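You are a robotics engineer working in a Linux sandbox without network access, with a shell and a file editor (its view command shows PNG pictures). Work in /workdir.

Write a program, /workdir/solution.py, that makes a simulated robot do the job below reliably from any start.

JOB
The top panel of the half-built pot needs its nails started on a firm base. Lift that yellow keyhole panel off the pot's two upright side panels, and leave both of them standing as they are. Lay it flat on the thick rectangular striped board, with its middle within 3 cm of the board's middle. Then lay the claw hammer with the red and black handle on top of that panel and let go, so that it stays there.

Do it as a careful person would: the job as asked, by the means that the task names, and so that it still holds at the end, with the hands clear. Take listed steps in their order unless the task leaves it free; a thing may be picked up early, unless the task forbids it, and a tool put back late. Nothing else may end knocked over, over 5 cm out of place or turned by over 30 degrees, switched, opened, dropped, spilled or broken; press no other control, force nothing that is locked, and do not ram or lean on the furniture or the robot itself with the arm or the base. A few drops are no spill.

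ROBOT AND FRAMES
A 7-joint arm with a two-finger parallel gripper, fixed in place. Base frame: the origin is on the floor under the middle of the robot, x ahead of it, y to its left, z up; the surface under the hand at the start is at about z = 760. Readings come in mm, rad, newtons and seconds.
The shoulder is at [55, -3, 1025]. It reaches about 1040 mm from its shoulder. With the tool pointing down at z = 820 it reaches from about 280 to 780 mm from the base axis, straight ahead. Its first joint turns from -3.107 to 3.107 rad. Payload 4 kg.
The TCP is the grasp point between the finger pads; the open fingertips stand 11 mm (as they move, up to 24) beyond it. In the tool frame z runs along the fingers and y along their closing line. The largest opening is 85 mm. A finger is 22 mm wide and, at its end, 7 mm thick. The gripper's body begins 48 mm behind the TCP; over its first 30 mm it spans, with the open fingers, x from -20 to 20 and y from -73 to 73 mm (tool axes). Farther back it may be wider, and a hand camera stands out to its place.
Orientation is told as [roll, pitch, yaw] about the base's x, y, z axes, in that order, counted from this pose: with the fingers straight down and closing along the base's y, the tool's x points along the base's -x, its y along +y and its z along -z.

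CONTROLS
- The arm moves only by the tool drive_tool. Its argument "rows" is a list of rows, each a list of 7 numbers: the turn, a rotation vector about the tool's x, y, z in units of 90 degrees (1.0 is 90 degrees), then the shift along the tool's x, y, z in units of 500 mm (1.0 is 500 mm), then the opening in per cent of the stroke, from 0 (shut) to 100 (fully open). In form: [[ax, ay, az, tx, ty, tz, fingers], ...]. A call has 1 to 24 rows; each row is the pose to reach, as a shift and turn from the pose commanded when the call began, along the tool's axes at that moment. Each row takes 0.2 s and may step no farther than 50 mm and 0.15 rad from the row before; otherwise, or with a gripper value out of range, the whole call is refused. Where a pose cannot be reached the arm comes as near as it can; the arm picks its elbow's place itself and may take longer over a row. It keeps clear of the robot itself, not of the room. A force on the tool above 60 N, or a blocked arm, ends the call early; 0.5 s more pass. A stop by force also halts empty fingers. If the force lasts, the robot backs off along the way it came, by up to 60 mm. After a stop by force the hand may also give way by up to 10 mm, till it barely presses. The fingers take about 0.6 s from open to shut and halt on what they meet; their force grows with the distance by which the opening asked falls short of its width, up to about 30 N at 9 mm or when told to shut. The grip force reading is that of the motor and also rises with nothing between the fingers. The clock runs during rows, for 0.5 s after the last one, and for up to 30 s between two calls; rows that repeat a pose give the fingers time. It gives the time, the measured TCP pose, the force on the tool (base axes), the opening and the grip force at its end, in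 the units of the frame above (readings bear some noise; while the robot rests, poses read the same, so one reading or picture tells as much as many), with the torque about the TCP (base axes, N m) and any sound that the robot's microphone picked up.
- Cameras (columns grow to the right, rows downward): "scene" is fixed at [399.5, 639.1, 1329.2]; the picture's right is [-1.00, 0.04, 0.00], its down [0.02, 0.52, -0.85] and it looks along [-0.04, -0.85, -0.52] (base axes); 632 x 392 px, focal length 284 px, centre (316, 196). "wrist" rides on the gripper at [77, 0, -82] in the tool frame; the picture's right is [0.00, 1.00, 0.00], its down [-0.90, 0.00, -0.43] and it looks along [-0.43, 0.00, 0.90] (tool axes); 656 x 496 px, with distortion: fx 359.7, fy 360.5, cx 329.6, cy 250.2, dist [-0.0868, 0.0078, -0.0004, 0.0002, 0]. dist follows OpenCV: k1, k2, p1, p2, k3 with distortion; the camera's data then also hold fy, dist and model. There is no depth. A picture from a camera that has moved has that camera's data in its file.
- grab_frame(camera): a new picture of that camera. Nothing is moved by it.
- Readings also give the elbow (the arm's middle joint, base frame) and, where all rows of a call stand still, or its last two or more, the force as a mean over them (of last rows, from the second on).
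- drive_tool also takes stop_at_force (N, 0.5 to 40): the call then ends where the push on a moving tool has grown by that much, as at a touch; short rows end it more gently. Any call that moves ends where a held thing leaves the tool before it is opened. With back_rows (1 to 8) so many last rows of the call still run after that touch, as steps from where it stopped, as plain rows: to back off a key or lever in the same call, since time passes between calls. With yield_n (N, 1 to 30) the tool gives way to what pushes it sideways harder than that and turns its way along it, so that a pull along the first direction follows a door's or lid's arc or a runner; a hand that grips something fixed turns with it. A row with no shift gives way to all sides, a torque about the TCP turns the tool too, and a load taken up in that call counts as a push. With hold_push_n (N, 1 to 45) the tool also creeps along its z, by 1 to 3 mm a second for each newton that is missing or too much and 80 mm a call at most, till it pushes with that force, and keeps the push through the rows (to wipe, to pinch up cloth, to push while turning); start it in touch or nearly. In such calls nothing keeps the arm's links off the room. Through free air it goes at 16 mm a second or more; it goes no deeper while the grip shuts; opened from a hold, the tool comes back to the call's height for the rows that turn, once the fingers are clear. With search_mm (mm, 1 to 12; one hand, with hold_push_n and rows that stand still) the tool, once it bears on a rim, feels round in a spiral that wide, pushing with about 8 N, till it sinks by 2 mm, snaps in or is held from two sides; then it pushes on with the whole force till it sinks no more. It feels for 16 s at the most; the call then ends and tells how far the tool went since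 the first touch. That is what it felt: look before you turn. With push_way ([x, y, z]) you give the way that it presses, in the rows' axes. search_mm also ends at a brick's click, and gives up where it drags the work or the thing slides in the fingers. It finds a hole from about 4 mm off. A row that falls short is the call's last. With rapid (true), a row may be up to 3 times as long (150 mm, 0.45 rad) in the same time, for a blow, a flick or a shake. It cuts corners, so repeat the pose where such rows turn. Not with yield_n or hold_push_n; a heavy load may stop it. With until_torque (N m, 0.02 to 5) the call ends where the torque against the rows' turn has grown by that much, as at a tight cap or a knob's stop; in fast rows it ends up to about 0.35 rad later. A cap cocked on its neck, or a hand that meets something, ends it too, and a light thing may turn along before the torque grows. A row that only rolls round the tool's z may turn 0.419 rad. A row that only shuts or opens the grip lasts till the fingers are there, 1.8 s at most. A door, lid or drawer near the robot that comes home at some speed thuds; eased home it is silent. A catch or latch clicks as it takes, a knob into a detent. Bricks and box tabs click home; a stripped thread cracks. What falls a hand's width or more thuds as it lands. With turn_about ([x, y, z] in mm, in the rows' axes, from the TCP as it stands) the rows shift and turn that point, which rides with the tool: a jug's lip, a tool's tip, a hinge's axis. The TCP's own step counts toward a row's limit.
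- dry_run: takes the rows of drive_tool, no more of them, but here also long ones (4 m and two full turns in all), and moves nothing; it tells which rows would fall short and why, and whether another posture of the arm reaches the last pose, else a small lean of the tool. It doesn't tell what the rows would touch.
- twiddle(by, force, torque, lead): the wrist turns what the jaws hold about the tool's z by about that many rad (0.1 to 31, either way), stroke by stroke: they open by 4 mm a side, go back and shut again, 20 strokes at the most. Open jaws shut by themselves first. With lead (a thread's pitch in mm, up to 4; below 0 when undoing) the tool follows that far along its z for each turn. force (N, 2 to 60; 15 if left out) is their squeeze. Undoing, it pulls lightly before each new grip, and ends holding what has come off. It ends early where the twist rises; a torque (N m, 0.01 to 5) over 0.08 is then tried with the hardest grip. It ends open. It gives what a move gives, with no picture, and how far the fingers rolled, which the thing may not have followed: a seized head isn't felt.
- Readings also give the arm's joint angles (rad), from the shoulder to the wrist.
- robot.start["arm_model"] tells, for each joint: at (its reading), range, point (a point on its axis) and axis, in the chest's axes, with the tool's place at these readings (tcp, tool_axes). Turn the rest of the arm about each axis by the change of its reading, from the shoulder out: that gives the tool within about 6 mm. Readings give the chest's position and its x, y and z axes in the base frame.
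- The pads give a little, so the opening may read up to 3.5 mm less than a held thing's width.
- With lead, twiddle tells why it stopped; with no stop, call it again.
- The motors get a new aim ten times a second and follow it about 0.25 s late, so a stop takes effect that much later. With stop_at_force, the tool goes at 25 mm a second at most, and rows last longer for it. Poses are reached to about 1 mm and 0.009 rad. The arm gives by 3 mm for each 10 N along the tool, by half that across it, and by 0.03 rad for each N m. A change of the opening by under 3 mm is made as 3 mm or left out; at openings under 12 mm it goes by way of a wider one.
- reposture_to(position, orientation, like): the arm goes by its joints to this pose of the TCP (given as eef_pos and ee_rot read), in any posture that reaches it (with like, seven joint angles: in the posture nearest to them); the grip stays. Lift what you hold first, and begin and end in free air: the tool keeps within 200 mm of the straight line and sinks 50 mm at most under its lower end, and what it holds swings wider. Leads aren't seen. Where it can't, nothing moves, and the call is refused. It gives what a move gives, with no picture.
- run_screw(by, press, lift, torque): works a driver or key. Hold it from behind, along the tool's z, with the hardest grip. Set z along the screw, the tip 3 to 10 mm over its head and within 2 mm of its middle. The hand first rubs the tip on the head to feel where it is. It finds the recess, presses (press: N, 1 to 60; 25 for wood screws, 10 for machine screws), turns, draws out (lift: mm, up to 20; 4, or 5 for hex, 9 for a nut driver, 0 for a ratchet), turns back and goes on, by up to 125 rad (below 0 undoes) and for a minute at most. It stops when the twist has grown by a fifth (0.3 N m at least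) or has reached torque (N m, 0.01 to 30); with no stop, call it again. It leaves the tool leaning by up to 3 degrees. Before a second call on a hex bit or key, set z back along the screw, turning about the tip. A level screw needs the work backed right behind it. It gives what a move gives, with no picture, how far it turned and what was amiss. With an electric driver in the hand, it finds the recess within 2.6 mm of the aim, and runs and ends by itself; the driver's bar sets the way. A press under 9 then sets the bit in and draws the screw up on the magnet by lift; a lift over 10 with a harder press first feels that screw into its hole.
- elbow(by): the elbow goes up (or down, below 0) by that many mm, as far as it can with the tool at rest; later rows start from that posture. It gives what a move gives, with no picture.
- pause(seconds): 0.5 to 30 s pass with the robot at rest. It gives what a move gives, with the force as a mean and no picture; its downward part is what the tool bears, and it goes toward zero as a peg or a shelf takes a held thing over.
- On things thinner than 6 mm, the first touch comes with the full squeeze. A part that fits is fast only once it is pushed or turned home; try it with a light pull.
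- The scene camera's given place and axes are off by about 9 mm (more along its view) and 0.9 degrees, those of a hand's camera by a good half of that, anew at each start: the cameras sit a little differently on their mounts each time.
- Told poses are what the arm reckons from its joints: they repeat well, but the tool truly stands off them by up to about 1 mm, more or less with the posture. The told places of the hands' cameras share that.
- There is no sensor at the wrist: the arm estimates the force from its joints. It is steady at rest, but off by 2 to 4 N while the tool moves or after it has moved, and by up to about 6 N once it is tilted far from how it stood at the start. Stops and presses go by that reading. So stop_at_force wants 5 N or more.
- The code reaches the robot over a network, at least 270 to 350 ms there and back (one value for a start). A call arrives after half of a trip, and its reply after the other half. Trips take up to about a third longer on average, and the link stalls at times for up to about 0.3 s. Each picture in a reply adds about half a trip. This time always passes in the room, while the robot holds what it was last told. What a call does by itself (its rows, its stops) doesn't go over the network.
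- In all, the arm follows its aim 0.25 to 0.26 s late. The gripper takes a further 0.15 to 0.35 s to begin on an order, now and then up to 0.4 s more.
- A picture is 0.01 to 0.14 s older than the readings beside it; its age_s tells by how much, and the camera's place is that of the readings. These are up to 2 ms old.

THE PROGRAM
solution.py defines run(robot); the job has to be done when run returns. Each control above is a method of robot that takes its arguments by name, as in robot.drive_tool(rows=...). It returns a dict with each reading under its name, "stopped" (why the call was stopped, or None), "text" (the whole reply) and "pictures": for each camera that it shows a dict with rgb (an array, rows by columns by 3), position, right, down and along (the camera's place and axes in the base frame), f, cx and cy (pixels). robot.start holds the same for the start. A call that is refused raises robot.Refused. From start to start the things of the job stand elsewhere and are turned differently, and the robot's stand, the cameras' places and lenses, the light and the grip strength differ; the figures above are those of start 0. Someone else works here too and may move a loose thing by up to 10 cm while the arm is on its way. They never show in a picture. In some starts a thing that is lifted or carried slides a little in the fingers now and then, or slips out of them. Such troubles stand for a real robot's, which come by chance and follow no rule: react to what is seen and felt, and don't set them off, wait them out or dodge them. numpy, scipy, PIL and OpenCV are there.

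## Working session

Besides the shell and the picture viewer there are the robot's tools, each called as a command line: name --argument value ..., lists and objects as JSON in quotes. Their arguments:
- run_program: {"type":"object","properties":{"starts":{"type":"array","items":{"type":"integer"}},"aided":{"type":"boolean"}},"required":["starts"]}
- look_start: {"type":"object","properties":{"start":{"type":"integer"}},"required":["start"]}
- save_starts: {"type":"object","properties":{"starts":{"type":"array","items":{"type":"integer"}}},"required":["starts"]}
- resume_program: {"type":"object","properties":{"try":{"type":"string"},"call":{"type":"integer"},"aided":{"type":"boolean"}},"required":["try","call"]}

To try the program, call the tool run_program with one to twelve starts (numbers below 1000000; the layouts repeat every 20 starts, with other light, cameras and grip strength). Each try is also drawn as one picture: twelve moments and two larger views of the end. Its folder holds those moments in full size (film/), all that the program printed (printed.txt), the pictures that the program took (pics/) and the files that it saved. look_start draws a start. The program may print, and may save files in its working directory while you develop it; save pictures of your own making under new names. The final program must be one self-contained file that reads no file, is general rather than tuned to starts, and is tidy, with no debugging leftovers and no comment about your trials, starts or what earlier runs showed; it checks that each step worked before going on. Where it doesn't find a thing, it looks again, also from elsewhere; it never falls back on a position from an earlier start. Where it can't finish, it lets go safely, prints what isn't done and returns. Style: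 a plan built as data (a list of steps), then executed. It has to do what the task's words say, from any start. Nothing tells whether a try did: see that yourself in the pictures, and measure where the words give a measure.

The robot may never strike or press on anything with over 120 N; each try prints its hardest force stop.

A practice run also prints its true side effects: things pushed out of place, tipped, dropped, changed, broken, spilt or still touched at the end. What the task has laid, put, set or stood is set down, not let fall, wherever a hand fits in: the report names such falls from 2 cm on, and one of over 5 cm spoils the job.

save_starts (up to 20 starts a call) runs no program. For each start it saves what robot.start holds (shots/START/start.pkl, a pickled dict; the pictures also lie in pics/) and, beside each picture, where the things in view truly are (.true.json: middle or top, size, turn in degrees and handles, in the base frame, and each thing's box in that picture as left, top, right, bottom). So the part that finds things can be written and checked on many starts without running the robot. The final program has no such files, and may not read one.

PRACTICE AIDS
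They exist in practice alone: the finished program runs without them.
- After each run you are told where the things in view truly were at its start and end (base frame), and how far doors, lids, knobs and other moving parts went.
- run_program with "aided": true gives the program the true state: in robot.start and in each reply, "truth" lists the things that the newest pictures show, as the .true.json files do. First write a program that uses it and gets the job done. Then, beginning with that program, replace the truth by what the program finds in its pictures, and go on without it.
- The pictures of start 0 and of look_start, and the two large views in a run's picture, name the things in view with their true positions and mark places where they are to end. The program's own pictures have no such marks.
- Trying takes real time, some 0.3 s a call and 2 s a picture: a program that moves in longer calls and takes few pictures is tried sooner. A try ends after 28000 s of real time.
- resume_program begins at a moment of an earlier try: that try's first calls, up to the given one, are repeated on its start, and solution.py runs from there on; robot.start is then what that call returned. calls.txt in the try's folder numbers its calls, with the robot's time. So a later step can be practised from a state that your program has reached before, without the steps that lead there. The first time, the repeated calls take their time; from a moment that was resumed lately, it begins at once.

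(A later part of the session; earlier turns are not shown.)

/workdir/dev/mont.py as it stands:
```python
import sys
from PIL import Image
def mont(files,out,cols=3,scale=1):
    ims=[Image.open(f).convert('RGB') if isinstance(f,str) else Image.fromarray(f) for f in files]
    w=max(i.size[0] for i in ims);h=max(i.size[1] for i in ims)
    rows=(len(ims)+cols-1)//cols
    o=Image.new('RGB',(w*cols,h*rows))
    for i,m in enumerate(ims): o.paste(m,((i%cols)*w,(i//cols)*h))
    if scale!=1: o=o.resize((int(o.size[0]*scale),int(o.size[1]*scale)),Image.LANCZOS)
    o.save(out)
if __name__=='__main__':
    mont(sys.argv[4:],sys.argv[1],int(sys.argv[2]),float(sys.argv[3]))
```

```bash
cd /workdir && cat build.sh && cat src/1_geometry.py && cat src/2_vision.py
```

```text
#!/bin/sh
cd /workdir; cat src/1_geometry.py src/2_vision.py src/3_motion.py src/4_job.py > solution.py
[ "$1" = dev ] && cat dev/log.py >> solution.py
python -c "import ast;ast.parse(open('solution.py').read())"; wc -l solution.py
"""Move the pot's keyhole panel onto the striped board, then lay the hammer on it.

The panel is wider than the jaws, so it is pinched between its keyhole and one long
edge. All things are found with the hand camera, whose mount is first measured
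against the fingers. Lengths are in mm and angles in rad.
"""
from collections import namedtuple
from contextlib import suppress

import cv2
import numpy as np
from scipy.ndimage import map_coordinates
from scipy.optimize import least_squares
from scipy.spatial.transform import Rotation

UP = np.array([0.0, 0.0, 1.0])
TABLE_Z = 760.0

# The robot.
TOOL_DOWN = np.diag([-1.0, 1.0, -1.0])
SHOULDER = np.array([60.0, 0.0, 1025.0])
WRIST_LENGTH = 309.5
WRIST_NEAREST, WRIST_FARTHEST = 250.0, 730.0
STROKE = 85.0
PAD_HALF_WIDTH = 11.0
# A pad's edges, from the middle of its tip: two ends, the brighter side, points to take.
PAD_EDGES = (
    ((11.0, 7.4, -34.5), (11.0, 7.4, -13.0), (0, -1, 0), 8),
    ((11.0, 2.1, -34.5), (11.0, 2.1, -5.0), (0, 1, 0), 8),
    ((-11.0, 0.5, -34.5), (-11.0, 0.5, -5.0), (-1, 0, 0), 12),
    ((-6.0, 0.4, 0.0), (6.0, 0.4, 0.0), (0, 0, 1), 8),
    ((11.0, 2.8, -37.9), (11.0, 6.5, -37.9), (0, 0, 1), 6),
    ((-8.0, 0.5, -37.5), (8.0, 0.5, -37.5), (0, 0, 1), 6),
    ((9.8, 2.2, -1.2), (9.8, 6.0, -1.2), (0, 0, 0), 6))


# ---------------------------------------------------------------- geometry

class Pose(namedtuple("Pose", "p R")):
    """A place and a set of axes."""

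    def at(self, points):
        return np.asarray(points, float) @ self.R.T + self.p

    def times(self, other):
        return Pose(self.at(other.p), self.R @ other.R)

    def inverse(self):
        return Pose(-self.R.T @ self.p, self.R.T)

    def moved(self, shift):
        return Pose(self.p + shift, self.R)

    @property
    def yaw(self):
        return azimuth(self.R[:, 0])

    @property
    def tilt(self):
        return np.arccos(np.clip(self.R[2, 2], -1, 1))


def turn(vector):
    return Rotation.from_rotvec(vector).as_matrix()


def turn_of(matrix):
    return Rotation.from_matrix(matrix).as_rotvec()


def heading(angle):
    return np.array([np.cos(angle), np.sin(angle), 0.0])


def azimuth(vector):
    return np.arctan2(vector[1], vector[0])


def wrap(angle):
    return (angle + np.pi) % (2 * np.pi) - np.pi


def flat_distance(a, b):
    return np.hypot(a[0] - b[0], a[1] - b[1])


def lying(place, yaw, slope=0.0):
    """A thing turned by yaw, with its y axis raised by slope."""
    return Pose(np.asarray(place, float), turn(yaw * UP) @ turn([slope, 0, 0]))


def box(xs, ys, zs):
    return np.array([(x, y, z) for x in xs for y in ys for z in zs], float)


def tool_axes(yaw, lean):
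    """Fingers down and leaning toward yaw, with the camera on that side."""
    return turn((yaw + np.pi) * UP) @ turn([0, lean, 0]) @ TOOL_DOWN


def tip_reach(opening):
    """How far the fingertips stand beyond the TCP; their links swing on an arc."""
    return np.sqrt(57.15 ** 2 - (opening / 2 - 4.9) ** 2) - 32.6


class Shape:
    """A flat thing with a mirror-symmetric outline; its origin is mid top face."""

    def __init__(self, half_outline, thickness, half_hole=()):
        self.thickness = thickness
        self.corners = self._mirrored(half_outline)
        rims = [self._rim(self.corners, 1)]
        if half_hole:
            rims.append(self._rim(self._mirrored(half_hole), -1))
        self.points, self.normals = (np.concatenate(part) for part in zip(*rims))
        self.in_hole = np.arange(len(self.points)) >= len(rims[0][0])

    @staticmethod
    def _mirrored(half):
        return np.array([(x, y, 0.0) for x, y in half]
                        + [(-x, y, 0.0) for x, y in half[::-1] if x])

    @staticmethod
    def _rim(corners, outward):
        points, normals = [], []
        for a, b in zip(corners, np.roll(corners, -1, 0)):
            length = np.linalg.norm(b - a)
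            count = max(1, int(length / 5) - 1)
            for k in range(count):
                points.append(a + (b - a) * (k + 1) / (count + 1))
                normals.append(outward * np.cross(UP, b - a) / length)
        return np.array(points), np.array(normals)


# The things. The panel's y axis points to its wide end.
PANEL = Shape(
    [(36.2, 66), (46.3, 80), (53, 80), (39, -80), (27.9, -80), (18.5, -68)], 10.0,
    [(2.7, 19.4), (7.4, 17), (10.6, 12.6), (11.6, 7.6), (10.3, 2.2), (6.3, -4.4),
     (6.3, -9.3), (11.5, -10), (0, -23)])
PANEL_TAPER = 0.087
PANEL_BODY = np.r_[box((-55, 55), (82,), (-10, 0)), box((-41, 41), (-82,), (-10, 0))]
BOARD = Shape([(65, 100), (65, -100)], 25.0)
BOARD_TOP = TABLE_Z + BOARD.thickness
LAID_TOP = BOARD_TOP + PANEL.thickness
POT_TOP = TABLE_Z + 81.0
POT_SLOPE = 0.166

# The hammer's origin is the middle of its red neck; its x axis runs down the handle.
HAMMER_RADIUS = 13.0
HAMMER_STRIPES = (40.0, 52.0, 64.0, 76.0)
HAMMER_DOT = 103.0
HAMMER_PARTS = (box((-30, 122), (-19, 19), (-14, 15)), box((-60, -24), (-68, 68), (-14, 16)))


# ---------------------------------------------------------------- pictures

def to_pixels(points, lens):
    """Pixels of points that are given in a camera's own axes."""
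    depth = np.maximum(points[..., 2], 1.0)
    x, y = points[..., 0] / depth, points[..., 1] / depth
    k1, k2, p1, p2, k3 = lens["dist"]
    r = x * x + y * y
    gain = 1 + r * (k1 + r * (k2 + r * k3))
    u = x * gain + 2 * p1 * x * y + p2 * (r + 2 * x * x)
    v = y * gain + p1 * (r + 2 * y * y) + 2 * p2 * x * y
    return np.stack([lens["cx"] + lens["f"] * u, lens["cy"] + lens["fy"] * v], -1)


def sample(image, pixels, order=1):
    return map_coordinates(image, [pixels[..., 1], pixels[..., 0]], order=order, mode="nearest")


def pixel_normals(project, points, along):
    """Pixels of edge points, and the unit normals of those edges in the picture."""
    pixels = project(points)
    tangent = project(points + along) - pixels
    tangent /= np.linalg.norm(tangent, axis=1, keepdims=True) + 1e-9
    return pixels, np.stack([tangent[:, 1], -tangent[:, 0]], 1)


def steps_across(image, pixels, normals, span):
    """Offsets along the normals, and by how much the image falls at each of them."""
    offsets = np.arange(-span - 1, span + 1.01, 0.25)
    profile = sample(image, pixels[:, None] + offsets[:, None] * normals[:, None])
    return offsets[4:-4], profile[:, :-8] - profile[:, 8:]


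def strongest(offsets, strength):
    """Offset and height of the peak in each row."""
    peak = strength.max(1)
    near = np.abs(offsets - offsets[strength.argmax(1)][:, None]) <= 1.0
    weight = np.clip(strength - 0.7 * peak[:, None], 0, None) * near + 1e-12
    return (weight * offsets).sum(1) / weight.sum(1), peak


def told_camera(picture):
    axes = np.column_stack([picture["right"], picture["down"], picture["along"]])
    return Pose(np.array(picture["position"], float), Rotation.from_matrix(axes).as_matrix())


def pad_edges(opening):
    """Points on the pads' visible edges: place, direction, brighter side and finger."""
    rows = []
    for side in (-1, 1):
        for a, b, bright, count in PAD_EDGES:
            a, b = ((np.array(end) + [0, opening / 2, tip_reach(opening)]) * [1, side, 1]
                    for end in (a, b))
            rows += [[*point, *(b - a) / np.linalg.norm(b - a), *np.multiply(bright, [1, side, 1]), side]
                     for point in np.linspace(a, b, count)]
    rows = np.array(rows)
    return rows[:, :3], rows[:, 3:6], rows[:, 6:9], rows[:, 9]


class HandCamera:
    """The hand camera's true mount and its white balance."""

    def __init__(self, start):
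        picture = start["pictures"]["wrist"]
        self.lens = {key: picture[key] for key in ("f", "fy", "cx", "cy", "dist")}
        self.told = tool_pose(start).inverse().times(told_camera(picture))
        self.error = np.zeros(6)
        self.white = np.ones(3)

    def mount(self, error=None):
        error = self.error if error is None else error
        return self.told.times(Pose(error[:3], turn(error[3:])))

    def pixels(self, tool_points, error=None):
        return to_pixels(self.mount(error).inverse().at(tool_points), self.lens)

    def balance(self, pictures):
        """Take the commonest tint, that of the bench, as grey."""
        rgb = np.concatenate([p["rgb"][:280:4, ::4].reshape(-1, 3) for p in pictures]) + 1.0
        tint = rgb / rgb.mean(1, keepdims=True)
        white = np.median(tint, 0)
        for _ in range(8):
            white = np.average(tint, 0, np.exp(-((tint - white) ** 2).sum(1) / 0.004) + 1e-12)
        self.white = white

    def calibrate(self, pictures, opening):
        """Fit the mount to the pads in these pictures; gives the share of edges that fit."""
        images = [cv2.GaussianBlur(np.log(p["rgb"].mean(2, dtype=np.float32) + 12), (0, 0), 0.6)
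                  for p in pictures]
        points, along, bright, side = pad_edges(opening)
        one_way = bright.any(1)
        doubt = np.array([5, 5, 5, 0.002, 0.002, 0.005])

        def edges_at(error):
            pixels, normals = pixel_normals(lambda p: self.pixels(p, error), points, along)
            to_bright = ((self.pixels(points + bright, error) - pixels) * normals).sum(1)
            return pixels, np.where(to_bright[:, None] > 0, -normals, normals)

        def signed(fall):
            return np.where(one_way.reshape(-1, *[1] * (fall.ndim - 1)), fall, np.abs(fall))

        def shifted_targets(depth):
            pixels, normals = edges_at(np.array([0, 0, depth, 0, 0, 0.0]))
            votes = 0
            for image in images:
                before, after = (np.array([cv2.getRectSubPix(image, (91, 91), tuple(p)) for p in spots])
                                 for spots in (pixels - normals, pixels + normals))
                votes = votes + np.tanh(signed(before - after) / 0.2)
            maps = [votes[side == s].sum(0) for s in (-1, 1)]
            both = sum(cv2.dilate(m, np.ones((7, 5), np.uint8)) for m in maps)
            v, u = np.unravel_index(both.argmax(), both.shape)
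            window = np.zeros_like(both)
            window[max(v - 3, 0):v + 4, max(u - 2, 0):u + 3] = 1
            shifts = [np.array(cv2.minMaxLoc((m + 1e3) * window)[3]) - 45 for m in maps]
            return both.max(), pixels + np.where(side[:, None] < 0, *shifts), normals

        def misses(error):
            return ((self.pixels(points, error) - target) * normals).sum(1)

        _, target, normals = max(map(shifted_targets, np.arange(-16, 16.1, 1.0)), key=lambda r: r[0])
        weight = np.ones(len(points))
        for span in (0, 3, 2, 2):
            if span:
                pixels, normals = edges_at(self.error)
                found = [steps_across(image, pixels, normals, span) for image in images]
                offset, peak = strongest(found[0][0], np.mean([signed(f[1]) for f in found], 0))
                target, weight = pixels + offset[:, None] * normals, np.tanh(np.maximum(peak, 0) / 0.12)
            self.error = least_squares(lambda e: np.r_[weight * misses(e), 0.8 * e / doubt], self.error,
                                       loss="soft_l1", f_scale=0.7, x_scale=doubt).x
        return np.mean((np.abs(misses(self.error)) < 1.0) & (weight > 0.4))


def tool_pose(reading):
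    axes = Rotation.from_euler("xyz", reading["ee_rot"]).as_matrix() @ TOOL_DOWN
    return Pose(np.array(reading["eef_pos"], float), axes)


class View:
    """One picture of the hand camera, with the fingers masked out."""

    def __init__(self, picture, camera, opening):
        self.lens = camera.lens
        self.tool = told_camera(picture).times(camera.told.inverse())
        self.eye = self.tool.times(camera.mount())
        self.to_eye = self.eye.inverse()
        rgb = cv2.GaussianBlur((picture["rgb"] / camera.white).astype(np.float32), (0, 0), 0.6)
        r, g, b = np.moveaxis(rgb, 2, 0)
        self.light = g
        self.yellow = (r + g) / 2 - b
        self.wood = (self.yellow > 0.07 * g + 4) & (r - g < 1.8 * (g - b))
        self.red = np.where(np.abs(g - b) < 0.4 * (r - g), (r - g) / (r + 25), 0)
        self.free = np.zeros(g.shape, np.uint8)
        self.free[3:-8, 3:-3] = 1
        self._hide_fingers(opening)

    def _hide_fingers(self, opening):
        tip, y = tip_reach(opening), opening / 2
        pad = [(13, y - 1.5, tip + 1), (13, y + 9, tip + 1), (9, y + 17, tip - 8),
               (13, y - 1.5, tip - 40), (14, y + 20, tip - 36)]
        links = [(16, y - 1, tip - 42), (12, y + 30, tip - 33), (14, 78, -56), (20, y / 2, -62)]
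        for side in (-1, 1):
            for part in (pad, links):
                self.hide(self.tool.at([(sx * a, side * b, c) for a, b, c in part for sx in (-1, 1)]))

    def hide(self, corners):
        """Mask out the convex body with these corners."""
        corners = np.asarray(corners)
        share = np.linspace(0, 1, 5)[:, None, None, None]
        points = (corners[:, None] * share + corners * (1 - share)).reshape(-1, 3)
        hull = cv2.convexHull(np.clip(self.project(points), -3000, 3000).astype(np.int32))
        cv2.fillConvexPoly(self.free, hull, 0)

    def project(self, points):
        return to_pixels(self.to_eye.at(points), self.lens)

    def shows(self, pixels):
        return sample(self.free, pixels, 0) > 0

    def on_level(self, pixel, z):
        """The point at height z that a pixel shows."""
        lens = self.lens
        matrix = np.array([[lens["f"], 0, lens["cx"]], [0, lens["fy"], lens["cy"]], [0, 0, 1]])
        x, y = cv2.undistortPoints(np.array([[pixel]], float), matrix, np.array(lens["dist"]))[0, 0]
        ray = self.eye.R @ [x, y, 1.0]
        return self.eye.p + ray * (z - self.eye.p[2]) / min(ray[2], -0.05)

    def scale(self, point):
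        """Pixels per mm at that point."""
        return self.lens["f"] / max(self.to_eye.at(point)[2], 30.0)


# ---------------------------------------------------------------- finding things

Fit = namedtuple("Fit", "pose support seen")
FREE = np.eye(6)
LEVEL = FREE[[0, 1, 5]]


def rim_points(view, shape, pose):
    """The rim that bounds a shape in this view: for the board, the foot of a near side."""
    points = shape.points.copy()
    facing = ((pose.inverse().at(view.eye.p) - points) * shape.normals).sum(1) > 0
    if shape is BOARD:
        points[facing, 2] -= shape.thickness
    return points, facing


def fit_outline(view, shape, pose, slack, freedom=FREE):
    """Refine a pose, right to about slack mm, on the picture's edges.

    The rows of freedom are the shifts and turns that are allowed. Gives the share of the
    visible rim that lies on an edge, and the share of the rim that is visible.
    """
    doubt = np.where(freedom[:, :3].any(1), 30.0, 0.3)
    along = np.cross(shape.normals, UP)
    tolerance = max(0.9, (0.6 if freedom is FREE else 1.3) * view.scale(pose.p))

    def stepped(step):
        shift, angles = np.split(step @ freedom, 2)
        return Pose(pose.p + shift, turn(angles) @ pose.R)

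    for share, least in ((1.0, 3), (0.7, 3), (0.4, 3), (0, 3), (0, 2), (0, 2)):
        span = max(share * slack * view.scale(pose.p), least, tolerance)
        points, facing = rim_points(view, shape, pose)
        pixels, normals = pixel_normals(view.project, pose.at(points), along @ pose.R.T)
        seen = view.shows(pixels + span * normals) & view.shows(pixels - span * normals)
        offsets, yellow = steps_across(view.yellow, pixels, normals, round(span))
        _, light = steps_across(view.light, pixels, normals, round(span))
        strength = np.maximum(yellow, 0) + np.maximum(light, 0) * (0.15 if shape is BOARD else 0.6)
        offset, peak = strongest(offsets, strength * (1 - 0.3 * (offsets / span) ** 2))
        good = seen & (peak > 4.0)
        if good.sum() < 15:
            return Fit(pose, 0.0, seen.mean())
        weight = good * np.tanh(peak / 12.0) * np.where(facing, 0.5, 1.0)
        target = pixels + offset[:, None] * normals

        def misses(step):
            return ((view.project(stepped(step).at(points)) - target) * normals).sum(1)

        step = least_squares(lambda s: np.r_[weight * misses(s), s / doubt], np.zeros(len(freedom)),
                             loss="cauchy", f_scale=max(0.5, span / 4), x_scale=doubt, max_nfev=12).x
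        on_edge = good & (np.abs(misses(step)) < tolerance)
        pose = stepped(step)
    return Fit(pose, on_edge.sum() / seen.sum(), seen.mean())


def refit(view, shape, pose, freedom=FREE):
    """The best fit of a shape that should be within a centimetre of this pose."""
    fits = [fit_outline(view, shape, pose, slack, freedom) for slack in (2.0, 4.0, 8.0)]
    best = max(fits, key=lambda fit: fit.support - 0.01 * np.linalg.norm(fit.pose.p - pose.p))
    return fit_outline(view, shape, best.pose, 2.0, freedom)


def refit_held_panel(view, pose):
    """A pinched panel can only slide between the pads and turn about their closing line."""
    x, y, z = view.tool.R.T
    pinch = np.array([[*x, 0, 0, 0], [*z, 0, 0, 0], [0, 0, 0, *y]])
    return fit_outline(view, PANEL, refit(view, PANEL, pose, pinch).pose, 2.0)


def likely_poses(view, shape, z, slope, near, radius, count):
    """Poses, best first, at which the shape's rim parts wood from a darker or greyer ground."""
    cell, margin = 2.0, 130.0
    size = int(2 * (radius + margin) / cell)
    origin = np.array([near[0], near[1]]) - radius - margin
    grid = np.moveaxis(np.indices((size, size)), 0, 2) * cell + origin
    pixels = view.project(np.dstack([grid, np.full((size, size), z)])).astype(np.float32)

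    def from_above(image):
        return cv2.remap(image.astype(np.float32), pixels, None, cv2.INTER_LINEAR)

    free = from_above(view.free) > 0.99
    wood = from_above(view.wood) * free
    tone = wood + (0.0 if shape is BOARD else 2.5) * np.log(from_above(view.light) + 20)
    tone = np.where(free, tone, np.nan).astype(np.float32).ravel()
    shown = cv2.blur(free.astype(np.float32), (35, 35))
    woody = (cv2.blur(wood, (35, 35)) > 0.6 * shown) & (shown > (0.3 if radius > 200 else -1))
    woody |= (shown < 0.3) & (radius <= 200)
    places = grid[::3, ::3][woody[::3, ::3]]
    places = places[np.linalg.norm(places - near[:2], axis=1) < radius]
    if not len(places):
        return []
    yaws = np.arange(0, np.pi if shape is BOARD else 2 * np.pi, np.radians(6))
    probes = np.array([shape.points[::2] + side * 5.0 * shape.normals[::2] for side in (-1, 1)])
    scores = []
    for yaw in yaws:
        turned = lying([0, 0, 0], yaw, slope).at(probes)
        stretch = (view.eye.p[2] - z) / (view.eye.p[2] - z - turned[..., 2:])
        spots = (places[:, None, None] + turned[..., :2] - view.eye.p[:2]) * stretch + view.eye.p[:2]
        index = np.clip(((spots - origin) / cell + 0.5).astype(np.int32), 0, size - 1)
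        values = tone[index[..., 0] * size + index[..., 1]]
        scores.append(np.nansum(np.clip(values[:, 0] - values[:, 1], -1, 1), 1))
    scores, poses = np.array(scores), []
    while len(poses) < count and scores.max() > 0:
        i, j = np.unravel_index(scores.argmax(), scores.shape)
        poses.append(lying([*places[j], z], yaws[i], slope))
        scores[np.ix_(np.abs(wrap(yaws - yaws[i])) < 0.35,
                      np.linalg.norm(places - places[j], axis=1) < 25)] = 0
    return poses


def search(view, shape, z, slope=0.0, near=None, radius=130.0):
    """Fits of a shape whose top is at about height z, round a place or anywhere in view."""
    if near is None:
        near, radius = view.on_level((330, 170), z), 1.1 * (view.eye.p[2] - z)
    starts = likely_poses(view, shape, z, slope, near, radius, 8 if radius > 200 else 4)
    fits = [fit_outline(view, shape, pose, 9.0, LEVEL) for pose in starts]
    if shape is PANEL:
        fits = [fit_outline(view, shape, fit.pose, 4.0) for fit in fits]
    return sorted(fits, key=lambda fit: -fit.support * np.sqrt(fit.seen))


def share_of(view, mask, pose, half_x, half_y):
    """The mean of an image over the visible part of a rectangle on a thing's top."""
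    grid = np.mgrid[-half_x:half_x:15j, -half_y:half_y:21j, 0:0:1j].reshape(3, -1).T
    pixels = view.project(pose.at(grid))
    pixels = pixels[view.shows(pixels)]
    return sample(mask.astype(np.float32), pixels).mean() if len(pixels) else np.nan


def find_hammer(view, z):
    """The hammer with its axis at height z: a red neck, red stripes and a red dot in a row."""
    red = ((view.red > 0.2) & (view.free > 0)).astype(np.uint8)
    count, _, stats, centres = cv2.connectedComponentsWithStats(red)
    blobs = []
    for k in range(1, count):
        place = view.on_level(centres[k], z)
        ray = (view.eye.p - place) / np.linalg.norm(view.eye.p - place)
        area = stats[k, cv2.CC_STAT_AREA] / view.scale(place) ** 2 * abs(ray @ view.eye.R[:, 2])
        blobs.append((centres[k], place, area))
    best, best_score = None, 0.0
    for _, neck, area in blobs:
        if not 300 < area < 1300:
            continue
        for centre, _, dot_area in blobs:
            way = view.on_level(centre, z + HAMMER_RADIUS) - neck
            length = np.hypot(way[0], way[1])
            if not (20 < dot_area < 220 and 0.85 < length / HAMMER_DOT < 1.17):
                continue
            pose = lying(neck, azimuth(way))
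            score = hammer_score(view, pose, length / HAMMER_DOT)
            if score > max(best_score, 0.6):
                best, best_score = (pose, length / HAMMER_DOT), score
    return best


def hammer_score(view, pose, scale):
    """How well the stripes, and the black grip between them and the dot, fit a pose."""
    def redness(xs, y=0.0):
        points = [(scale * x, y, HAMMER_RADIUS) for x in xs]
        return sample(view.red, view.project(pose.at(points)))

    stripes = np.mean([redness(x + np.arange(-5, 6)).max() > 0.13 for x in HAMMER_STRIPES])
    plain = np.mean(np.r_[redness((26, 29, 87, 91)), redness((88, 100), 11), redness((88, 100), -11)] < 0.13)
    return stripes * plain


def spot_pot(view, near=None):
    """A keyhole panel that rests, sloping, on the two side panels."""
    for fit in search(view, PANEL, POT_TOP, POT_SLOPE, near):
        if (fit.support > 0.75 and fit.seen > 0.6 and abs(fit.pose.p[2] - POT_TOP - 3) < 17
                and abs(fit.pose.R[2, 1] - POT_SLOPE) < 0.08):
            return fit.pose
    return None


def spot_panel(view, near=None):
    """A keyhole panel round a place, whatever it rests on; else one that is flat on the bench."""
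    rests = [(TABLE_Z + PANEL.thickness, 0.0)]
    if near is not None:
        rests += [(LAID_TOP, 0.0), (POT_TOP, POT_SLOPE)]
    fits = [fit for z, slope in rests for fit in search(view, PANEL, z, slope, near)
            if fit.support > 0.68 and fit.seen > 0.45 and fit.pose.tilt < 0.5
            and (near is not None or fit.pose.p[2] < BOARD_TOP)]
    return max(fits, key=lambda fit: fit.support * np.sqrt(fit.seen)).pose if fits else None


def spot_board(view, near=None):
    for fit in search(view, BOARD, BOARD_TOP, near=near):
        if fit.support > 0.7 and fit.seen > 0.4 and share_of(view, view.wood, fit.pose, 58, 92) > 0.85:
            return fit.pose
    return None


def spot_hammer(view, near=None):
    """The hammer, on the bench or, if it looks that much larger, at the height of the laid panel."""
    found = [hit for z in (TABLE_Z, LAID_TOP) if (hit := find_hammer(view, z + HAMMER_RADIUS))]
    return min(found, key=lambda hit: abs(hit[1] - 1))[0] if found else None
```

```bash
cd /workdir && cat src/3_motion.py
```

```text
# ---------------------------------------------------------------- moving

class Setback(Exception):
    """A step did not work; again names the step to go on from, if not the usual one."""

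    def __init__(self, reason, again=None):
        super().__init__(reason)
        self.again = again


def wrist_of(tool):
    return tool.at([0, 0, -WRIST_LENGTH]) - SHOULDER


def swivel(tool):
    """How far the camera's side is turned from facing away from the robot."""
    return wrap(tool.yaw - azimuth(wrist_of(tool)))


def within_reach(tool, margin=0.0):
    """The pose, drawn in or pushed out as far as the arm needs."""
    x, y, z = wrist_of(tool)
    farthest = np.sqrt((WRIST_FARTHEST - margin) ** 2 - z ** 2)
    out = np.clip(np.hypot(x, y), WRIST_NEAREST + margin, farthest) - np.hypot(x, y)
    return tool.moved(out * heading(np.arctan2(y, x)))


def strain(tool):
    """Zero for a pose that the arm reaches with ease, else about the mm that are missing."""
    return flat_distance(within_reach(tool, 10.0).p, tool.p) + 100 * max(0, abs(swivel(tool)) - 2.4)


def gap(a, b):
    """The shift and the turn between two poses."""
    return np.linalg.norm(a.p - b.p), np.linalg.norm(turn_of(a.R.T @ b.R))


def path_between(start, goal, step, eased=True):
    """Poses along a line, at most step mm apart, on which the camera never faces the robot."""
    swing = swivel(goal) - swivel(start) + wrap(azimuth(wrist_of(goal)) - azimuth(wrist_of(start)))
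    lean = turn_of(turn(-swing * UP) @ goal.R @ start.R.T)

    def pose_at(time):
        way, turned = (np.sin(np.array([time, min(1.0, time / 0.8)]) * np.pi / 2) ** 2 if eased
                       else (time, time))
        return within_reach(Pose(start.p + way * (goal.p - start.p),
                                 turn(turned * swing * UP) @ turn(turned * lean) @ start.R))

    count = 1
    while True:
        path = [pose_at(time) for time in np.linspace(0, 1, count + 1)]
        excess = np.max([np.divide(gap(a, b), (step, 0.125)) for a, b in zip(path, path[1:])])
        if excess <= 1:
            return path[1:]
        count = int(np.ceil(count * excess))


class Hand:
    """The arm, its gripper and its camera."""

    def __init__(self, robot):
        self.robot = robot
        self.camera = HandCamera(robot.start)
        self.asked = STROKE
        self._note(robot.start)

    def _note(self, reply):
        self.pose, self.opening = tool_pose(reply), reply["width"]
        return reply.get("stopped")

    def _follow(self, path, **options):
        """Drive through these poses; gives the reason if that was stopped."""
        base = self.pose
        for first in range(0, len(path), 24):
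            part = path[first:first + 24]
            steps = [base.inverse().times(pose) for pose in part]
            rows = [[*turn_of(s.R) / (np.pi / 2), *s.p / 500, 100 * self.asked / STROKE] for s in steps]
            stopped = self._note(self.robot.drive_tool(rows=np.array(rows).tolist(), **options))
            if stopped:
                return stopped
            base = part[-1]
        return None

    @property
    def holding(self):
        return self.asked == 0 and self.opening > 12

    def grip(self, opening):
        self.asked = opening
        self._follow([self.pose] * 3)

    def glide(self, goal, step=40.0):
        """Move in a straight line through free air."""
        loaded = self.holding
        path = path_between(self.pose, goal, min(step, 25.0) if loaded else step)
        stopped = self._follow(path + path[-1:])
        if loaded and not self.holding:
            raise Setback("it slipped out of the fingers")
        shift, angle = gap(self.pose, path[-1])
        if shift > 6 or angle > 0.06:
            raise Setback(stopped or "the arm fell short of its aim")

    def feel(self, goal, slack, step=1.3, forces=(5.0, 9.0)):
        """Creep toward a pose until something is touched; tells if less than slack mm remain.

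        A touch that comes sooner is tried again with the next force.
        """
        loaded = self.holding
        for force in forces:
            self._follow(path_between(self.pose, goal, step, eased=False), stop_at_force=force)
            if loaded and not self.holding:
                raise Setback("it slipped out of the fingers")
            if gap(self.pose, within_reach(goal))[0] < slack:
                return True
        return False

    def rise(self, height):
        if self.pose.p[2] < height - 3:
            self.glide(self.pose.moved((height - self.pose.p[2]) * UP), 25.0)

    def travel(self, goal, height):
        """Go to a pose, by way of that height unless it is close by; below it, stop at a touch."""
        over = goal.moved(max(0.0, height - goal.p[2]) * UP)
        if goal.p[2] >= height or flat_distance(self.pose.p, goal.p) > 45 or gap(self.pose, goal)[1] > 0.3:
            self.rise(height)
            self.glide(over)
        return goal.p[2] >= height or self.feel(goal, 4.0, step=5.0, forces=(10.0,))

    def swing_to(self, goal):
        """Go there by the joints, into the posture with the elbow up."""
        goal = within_reach(goal)
        like = [azimuth(wrist_of(goal)), 0.5, 0.0, 1.5, 0.0, 0.9, 0.0]
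        angles = Rotation.from_matrix(goal.R @ TOOL_DOWN).as_euler("xyz")
        self._note(self.robot.reposture_to(position=goal.p.tolist(), orientation=angles.tolist(),
                                           like=[float(angle) for angle in like]))

    def picture(self):
        return self.robot.grab_frame(camera="wrist")["pictures"]["wrist"]

    def look(self):
        view = View(self.picture(), self.camera, self.opening)
        self.pose = view.tool
        return view

    def viewpoint(self, target, height, axes, right=0.0):
        """The pose with these axes whose camera, so high over a target, has it clear of the fingers."""
        eye = Pose(np.zeros(3), axes).times(self.camera.mount())
        ray = eye.R @ [right, -0.22, 1.0]
        return Pose(target + ray * height / ray[2] - eye.p, axes)

    def vantage(self, target, height, swing=0.0):
        """A viewpoint that the arm reaches."""
        yaw = azimuth(target - SHOULDER) + swing
        return min((self.viewpoint(target, height, tool_axes(yaw, lean))
                    for lean in (0.3, 0.15, 0.45, 0.0, 0.6, 0.75)), key=strain)
```

```bash
cd /workdir && cat src/4_job.py; cat dev/log.py; cat dev/lib.py; cat dev/show.sh; cat dev/pics.py
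```

```text
# ---------------------------------------------------------------- the job

CLEAR_Z = TABLE_Z + 220.0
CARRY_Z = TABLE_Z + 145.0
PANEL_OPENING = 47.0
PANEL_PINCH = 35.0
HAMMER_NECK = 23.0
OFF_MIDDLE = 20.0


def panel_grips(depth):
    """Tool poses, in the panel's axes, with one finger in the keyhole and one at a long edge."""
    for side in (-1, 1):
        for yaw in np.array([-0.5, 0.5]) * np.pi - side * PANEL_TAPER:
            for lean in np.radians([25, 30, 35, 40, 45, 50]):
                axes = tool_axes(yaw, lean)
                behind = depth * np.tan(lean)
                ahead = min(depth / np.tan(lean), 2 * PAD_HALF_WIDTH * np.cos(lean))
                corner = np.array([27.5 * side, -5.0, -depth]) - (ahead - behind) / 2 * heading(yaw)
                yield Pose(corner + axes @ [PAD_HALF_WIDTH, 0, -tip_reach(PANEL_PINCH)], axes)


def hammer_grips(hammer):
    """Tool poses across the hammer's neck, upright or leaning away from the robot."""
    lean_axis = heading(azimuth(hammer.p - SHOULDER) - np.pi / 2)
    for yaw in (hammer.yaw, hammer.yaw + np.pi):
        for lean in np.radians([0, 4, 8, 12, 18, 24]):
            axes = turn(lean * lean_axis) @ tool_axes(yaw, 0.0)
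            low = PAD_HALF_WIDTH * abs(axes[2, 0]) + HAMMER_NECK * abs(axes[2, 1])
            tips = hammer.p + axes[:, 2] * (HAMMER_RADIUS - 2.5 - low) / -axes[2, 2]
            yield Pose(tips - tip_reach(HAMMER_NECK) * axes[:, 2], axes)


def lean_of(tool):
    return np.pi - tool.tilt


class Thing:
    """One of the job's things: how it is spotted, what it hides and where it was last seen."""

    def __init__(self, name, spot, parts=()):
        self.name, self.spot, self.parts = name, spot, parts
        self.pose = None


class Job:
    def __init__(self, robot):
        self.hand = Hand(robot)
        self.hammer = Thing("hammer", spot_hammer, HAMMER_PARTS)
        self.panel = Thing("panel", spot_pot, (PANEL_BODY,))
        self.board = Thing("board", spot_board)
        self.pictures = [robot.start["pictures"]["wrist"]]
        bearing = azimuth(self.hand.pose.p - SHOULDER)
        self.unseen = [SHOULDER * [1, 1, 0] + radius * heading(bearing + swing) + TABLE_Z * UP
                       for swing in (0, 0.6, -0.6, 1.2, -1.2) for radius in (520, 790)]
        self.focus = self.unseen[0]
        self.open_ground = None
        self.load = self.held = self.refuge = self.hammer_home = None

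    # Looking.

    def overview(self):
        """Take a picture of the nearest part of the bench that has none yet."""
        self.unseen.sort(key=lambda spot: 2 * flat_distance(spot, self.focus) + flat_distance(spot, self.hand.pose.p))
        self.hand.travel(self.hand.vantage(self.unseen.pop(0), 500.0), CLEAR_Z)
        self.pictures.append(self.hand.picture())

    def look(self, thing):
        """A view for finding a thing, with what may lie on it, or is held, masked out."""
        view = self.hand.look()
        if self.load:
            self.load.pose = view.tool.times(self.held)
        if self.load is self.panel:
            fit = refit_held_panel(view, self.panel.pose)
            if fit.support > 0.7:
                self.panel.pose, self.held = fit.pose, view.tool.inverse().times(fit.pose)
        pile = [self.hammer, self.panel, self.board]
        for other in pile[:pile.index(thing)]:
            for part in other.parts if other.pose else ():
                view.hide(other.pose.at(part))
        return view

    def guesses(self, thing):
        """Where a thing may be: its last place, then wherever an overview shows it."""
        if thing.pose:
            yield thing.pose.p
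        index = 1
        while not self.load and (index < len(self.pictures) or self.unseen):
            if index == len(self.pictures):
                self.overview()
            pose = thing.spot(View(self.pictures[index], self.hand.camera, STROKE))
            if pose:
                yield pose.p
            index += 1

    def viewpoints(self, target):
        """Poses from which to look at a place; a load is kept as it is and looked past."""
        hand = self.hand
        if not self.load:
            return [hand.vantage(target, height, swing)
                    for height, swing in ((330, 0.0), (430, 0.7), (290, -0.7))]
        poses = [hand.viewpoint(target, height, hand.pose.R, side * 0.55)
                 for height in (310, 400) for side in (-1, 1)]
        return sorted(poses, key=lambda pose: flat_distance(pose.p, self.open_ground))

    def find(self, thing):
        if not self.load and self.hand.asked != STROKE:
            self.hand.rise(CLEAR_Z)
            self.hand.grip(STROKE)
        for guess in self.guesses(thing):
            for viewpoint in self.viewpoints(guess):
                self.hand.travel(viewpoint, CLEAR_Z)
                pose = thing.spot(self.look(thing), guess)
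                if pose:
                    thing.pose, self.focus = pose, pose.p
                    return
        raise Setback(f"the {thing.name} is not in sight")

    # Handling.

    def awkwardness(self, tool):
        """Least where the arm reaches well and leans over the bench that it has crossed."""
        away = abs(wrap(tool.yaw + np.pi - azimuth(self.open_ground - tool.p)))
        return strain(tool) + strain(tool.moved(45 * UP)) + 4 * away + 30 * max(0, away - 1.7)

    def tool_for(self, place):
        """The tool's pose that puts the load at a place."""
        return place.times(self.held.inverse())

    def grasp(self, thing, narrowest, widest):
        self.hand.grip(0)
        if not narrowest < self.hand.opening < widest:
            raise Setback(f"the fingers shut to {self.hand.opening:.0f} mm, not on the {thing.name}")
        self.load, self.held, self.refuge = thing, self.hand.pose.inverse().times(thing.pose), thing.pose

    def release(self):
        if self.load:
            self.load.pose = self.hand.pose.times(self.held)
        self.load = None
        self.hand.grip(PANEL_OPENING)
        self.hand.glide(self.hand.pose.moved(35 * UP), 8.0)

    def put_down(self, place):
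        tool = self.tool_for(place)
        self.hand.travel(tool.moved(8 * UP), CARRY_Z)
        if not self.hand.feel(tool.moved(-30 * UP), 36.0):
            raise Setback(f"the {self.load.name} is held up above its place")
        self.release()

    def let_go(self):
        """Set down whatever is still held, and take the hand clear."""
        hand, load = self.hand, self.load
        if load and hand.holding:
            with suppress(Setback):
                self.put_down(self.refuge)
        if self.load and hand.holding:
            with suppress(Setback):
                hand.feel(hand.pose.moved((TABLE_Z - hand.pose.p[2]) * UP), 0.0, step=3.0)
        if hand.asked == 0:
            self.release()
            if load:
                load.pose = lying([*load.pose.p[:2], BOARD_TOP], load.pose.yaw)
        hand.rise(CLEAR_Z)

    def check_panel_place(self, again=None):
        panel = self.panel.pose
        if (flat_distance(panel.p, self.board.pose.p) > OFF_MIDDLE or panel.tilt > 0.12
                or abs(panel.p[2] - LAID_TOP) > 14):
            raise Setback("the panel is not flat on the board's middle", again)

    # The steps.

    def measure_camera(self):
        hand = self.hand
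        hand.swing_to(hand.vantage(self.focus, 500.0))
        hand.grip(STROKE)
        while self.unseen:
            self.overview()
            if len(self.pictures) >= 3:
                hand.camera.balance(self.pictures)
                if hand.camera.calibrate(self.pictures, hand.opening) > 0.7:
                    return
        raise Setback("the fingers are not clear in the pictures")

    def find_panel(self):
        self.find(self.panel)
        if self.open_ground is None:
            self.open_ground = (self.panel.pose.p + SHOULDER) / 2

    def find_board(self):
        self.find(self.board)

    def find_hammer(self):
        self.find(self.hammer)
        self.hammer_home = self.hammer_home or self.hammer.pose

    def lift_panel(self):
        hand, panel = self.hand, self.panel
        on_pot = panel.pose.p[2] > POT_TOP - 20
        depth = 11.5 if on_pot else 8.5
        grip = min(panel_grips(depth),
                   key=lambda grip: self.awkwardness(panel.pose.times(grip)) + 10 * lean_of(grip))

        def above(height):
            return panel.pose.times(grip.moved(height * UP))

        hand.grip(PANEL_OPENING)
        for clearance in (70, 20, 20, 20):
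            hand.travel(above(depth + clearance), CLEAR_Z)
            fit = refit(self.look(panel), PANEL, panel.pose)
            if fit.support < 0.65:
                raise Setback("the panel is no longer where it was seen")
            moved, panel.pose = gap(fit.pose, panel.pose)[0], fit.pose
            if clearance == 20 and moved < 4:
                break
        hand.travel(above(depth + 5), CLEAR_Z)
        if not hand.feel(above(0), 3.0):
            raise Setback("a finger missed the keyhole")
        panel.spot = spot_panel
        self.grasp(panel, PANEL_PINCH - 5, PANEL_PINCH + 8)
        hand.glide(hand.pose.moved(20 * UP), 5.0)
        hand.rise(CARRY_Z)

    def lay_panel(self):
        hand, board = self.hand, self.board

        def place(twist):
            return lying([*board.pose.p[:2], LAID_TOP], board.pose.yaw + twist)

        for _ in range(4):
            twist = min(np.radians(np.arange(0, 360, 15)), key=lambda twist: (
                self.awkwardness(self.tool_for(place(twist))) + 14 * abs(np.sin(twist))))
            self.refuge = place(twist)
            tool = self.tool_for(place(twist))
            hand.travel(tool.moved(12 * UP - 8 * heading(tool.yaw)), CARRY_Z)
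            fit = refit(self.look(board), BOARD, board.pose, LEVEL)
            if fit.support > 0.85 and gap(fit.pose, board.pose)[0] < 10:
                board.pose = fit.pose
                self.put_down(place(twist))
                return
            self.find(board)
        raise Setback("the board is not under the panel")

    def check_panel(self):
        self.find(self.panel)
        self.find(self.board)
        self.check_panel_place("lift the panel")

    def lift_hammer(self):
        hand, hammer = self.hand, self.hammer

        def grip():
            return min(hammer_grips(hammer.pose), key=lambda tool: (
                strain(tool) + 20 * lean_of(tool) + 3 * abs(wrap(tool.yaw - hammer.pose.yaw))))

        hand.grip(60)
        for _ in range(3):
            hand.travel(grip().moved(45 * UP + 35 * hammer.pose.R[:, 0]), CLEAR_Z)
            pose = spot_hammer(self.look(hammer))
            if not pose:
                raise Setback("the hammer is no longer where it was seen")
            moved, hammer.pose = gap(pose, hammer.pose)[0], pose
            if moved < 12:
                break
        tool = grip()
        hand.grip(46)
        hand.travel(tool.moved(35 * UP), CLEAR_Z)
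        if not hand.feel(tool, 2.0):
            hand.glide(hand.pose.moved(7 * UP), 5.0)
        self.grasp(hammer, HAMMER_NECK - 6, HAMMER_NECK + 12)
        self.refuge = self.hammer_home
        hand.glide(hand.pose.moved(20 * UP), 5.0)
        hand.rise(CARRY_Z)

    def lay_hammer(self):
        hand, panel = self.hand, self.panel

        def place(way):
            """Along the panel, with the head toward its wide end (1) or its narrow end (-1)."""
            neck = [*panel.pose.at([0, 13 * way, 0])[:2], LAID_TOP + HAMMER_RADIUS]
            return lying(neck, panel.pose.yaw - way * np.pi / 2)

        for _ in range(4):
            way = min((1, -1), key=lambda way: strain(self.tool_for(place(way))) - 5 * way)
            hand.travel(self.tool_for(place(way)).moved(25 * UP), CARRY_Z)
            fit = refit(self.look(panel), PANEL, panel.pose, LEVEL)
            if fit.support > 0.65 and gap(fit.pose, panel.pose)[0] < 10:
                self.put_down(place(way))
                return
            self.find(panel)
            self.find(self.board)
            self.check_panel_place("check the panel")
        raise Setback("the panel is not under the hammer")

    def check_all(self):
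        for thing in (self.hammer, self.panel, self.board):
            self.find(thing)
        neck = self.panel.pose.inverse().at(self.hammer.pose.p)
        if abs(neck[0]) > 22 or abs(neck[1]) > 40 or self.hammer.pose.p[2] < LAID_TOP:
            raise Setback("the hammer is not on the panel")
        self.check_panel_place()


Step = namedtuple("Step", "name action again")

PLAN = [
    Step("measure the camera", Job.measure_camera, "measure the camera"),
    Step("find the panel", Job.find_panel, "find the panel"),
    Step("find the board", Job.find_board, "find the board"),
    Step("lift the panel", Job.lift_panel, "find the panel"),
    Step("lay the panel on the board", Job.lay_panel, "find the panel"),
    Step("check the panel", Job.check_panel, "check the panel"),
    Step("find the hammer", Job.find_hammer, "find the hammer"),
    Step("lift the hammer", Job.lift_hammer, "find the hammer"),
    Step("lay the hammer on the panel", Job.lay_hammer, "find the hammer"),
    Step("check the result", Job.check_all, "find the hammer"),
]
SETBACKS_PER_STEP = 4


def run(robot):
    job = Job(robot)
    names = [step.name for step in PLAN]
    setbacks = []
    index = 0
    while index < len(PLAN):
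        step = PLAN[index]
        try:
            step.action(job)
            index += 1
        except (Setback, robot.Refused) as trouble:
            print(f"{step.name}: {trouble}")
            with suppress(Setback, robot.Refused):
                job.let_go()
            setbacks.append(step.name)
            if setbacks.count(step.name) >= SETBACKS_PER_STEP:
                print("Not done: " + ", ".join(names[index:]))
                return
            index = names.index(getattr(trouble, "again", None) or step.again)
    print("Done: the panel lies on the board and the hammer on the panel.")


# ---- development logging
import pickle as _pk, time as _tm
_L=[]; _P=[]; _run=run
def _log(*a): _L.append(' '.join(str(x) for x in a))
def _ps(p): return None if p is None else '%s y%.1f t%.1f'%(np.round(p.p,1),np.degrees(p.yaw),np.degrees(p.tilt))
class _R:
    def __init__(s,r): s.r=r; s.start=r.start; s.Refused=r.Refused; s.last=r.start; s.n=0
    def __getattr__(s,n):
        def f(**k):
            o=getattr(s.r,n)(**k); s.n+=1
            if n=='grab_frame':
                _P.append((_S[0],s.last['width'],o['pictures']['wrist'],o.get('truth'))); _log('  #%d pic%d'%(s.n,len(_P)-1),' '.join('%s%s y%s t%s'%(t['name'][:2],[int(x) for x in t['centre']],t.get('yaw'),t.get('tilt')) for t in o.get('truth') or [] if t['name'] in('scrap board','claw hammer','drilled keyhole panel','plain panel') and not(t['name'][0]=='d' and round(t['yaw'])%45 in(17,26,24) and t['centre'][2]<803)))
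            else:
                s.last=o; _log('  #%d %s n%d t%.0f'%(s.n,n[:5],len(k.get('rows',[])),o['t']),k.get('stop_at_force',''),o['eef_pos'],np.round(o['ee_rot'],2),'F',o['ft_force'],'M',o['moment'],'w',o['width'],'q',np.round(o['joint angles'],1).tolist(),(o['stopped'] or '')[:90],o.get('sound') or '')
            return o
        return f
_S=['']
def _wrap(name):
    g=globals()[name]
    def f(*a,**k):
        o=g(*a,**k)
        _log('   ',name,('%s s%.2f/%.2f'%(_ps(o.pose),o.support,o.seen) if isinstance(o,Fit) else ['%s s%.2f/%.2f'%(_ps(x.pose),x.support,x.seen) for x in o[:1]] if isinstance(o,list) else _ps(o)))
        return o
    globals()[name]=f
for _n in('refit','refit_held_panel','search','spot_pot','spot_panel','spot_board','spot_hammer'): _wrap(_n)
_cal=HandCamera.calibrate
def _c(s,*a):
    q=_cal(s,*a); _log('    calib %.2f'%q,s.error.round(3)); _CAM[:]=[s.error,s.white]; return q
_CAM=[]; HandCamera.calibrate=_c
def _step(st):
    def f(job):
        _S[0]=st.name; _log('STEP',st.name)
        try: st.action(job)
        except Exception as e: _log('SETBACK',st.name,repr(e)); raise
    return Step(st.name,f,st.again)
PLAN=[_step(s) for s in PLAN]
def run(robot):
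    try: _run(_R(robot))
    finally:
        open('log.txt','w').write('\n'.join(_L)); _pk.dump(({k:v for k,v in robot.start.items()},_CAM,_P),open('pics.pkl','wb'))
import glob,pickle,sys,time,json
sys.path.insert(0,'/workdir/dev')
exec(''.join(open(f).read() for f in sorted(glob.glob('/workdir/src/[1234]*.py'))))
from mont import mont
from reach import truth
D=np.radians
def load(run):
    st,c,P=pickle.load(open(f'/workdir/runs/{run}/pics.pkl','rb')); cam=HandCamera(st)
    if c: cam.error,cam.white=c
    return cam,P
def draw(v,img,shape,pose,col):
    pts,_=rim_points(v,shape,pose)
    for p in v.project(pose.at(pts)): cv2.circle(img,tuple(int(round(x)) for x in p),1,col,-1)
def ps(p): return None if p is None else '%s y%.1f t%.1f'%(np.round(p.p,1),np.degrees(p.yaw),np.degrees(p.tilt))
def fs(f): return '%s s%.2f/%.2f'%(ps(f.pose),f.support,f.seen)
def tpose(truth,name,near=None):
    ts=[t for t in truth if t['name']==name]
    if near is not None: ts.sort(key=lambda t:flat_distance(t['centre'],near))
    t=ts[0]; c=np.array(t['centre'],float); a=D(t['yaw'])
    if 'hammer' in name: return lying(c-30*heading(a)+8*heading(a+np.pi/2),a)
    return lying(c+[0,0,5 if 'panel' in name else 13],a)
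#!/bin/sh
# show.sh run from-step [n]
sed -n "/^STEP $2/,\$p" /workdir/runs/$1/log.txt | grep -v '^    search' | sed 's/ q \[[^]]*\]//; s/ pl\[[^]]*\] y[-0-9.]* t[0-9]*//g; s/stopped in row \([0-9]*\): the force on the tool changed.*/STOP\1/; s/, /,/g' | head -${3:-60} | cut -c1-200
exec(open('/workdir/dev/lib.py').read())
ims=[]
for a in sys.argv[3:]:
    run,ids=a.split(':'); cam,P=load(run)
    for i in map(int,ids.split(',')):
        img=P[i][2]['rgb'].copy(); cv2.putText(img,f'{run[4:]} #{i}',(5,20),0,0.6,(255,255,255),2); ims.append(img)
mont(ims,'/tmp/m.png',int(sys.argv[1]),float(sys.argv[2]))
```

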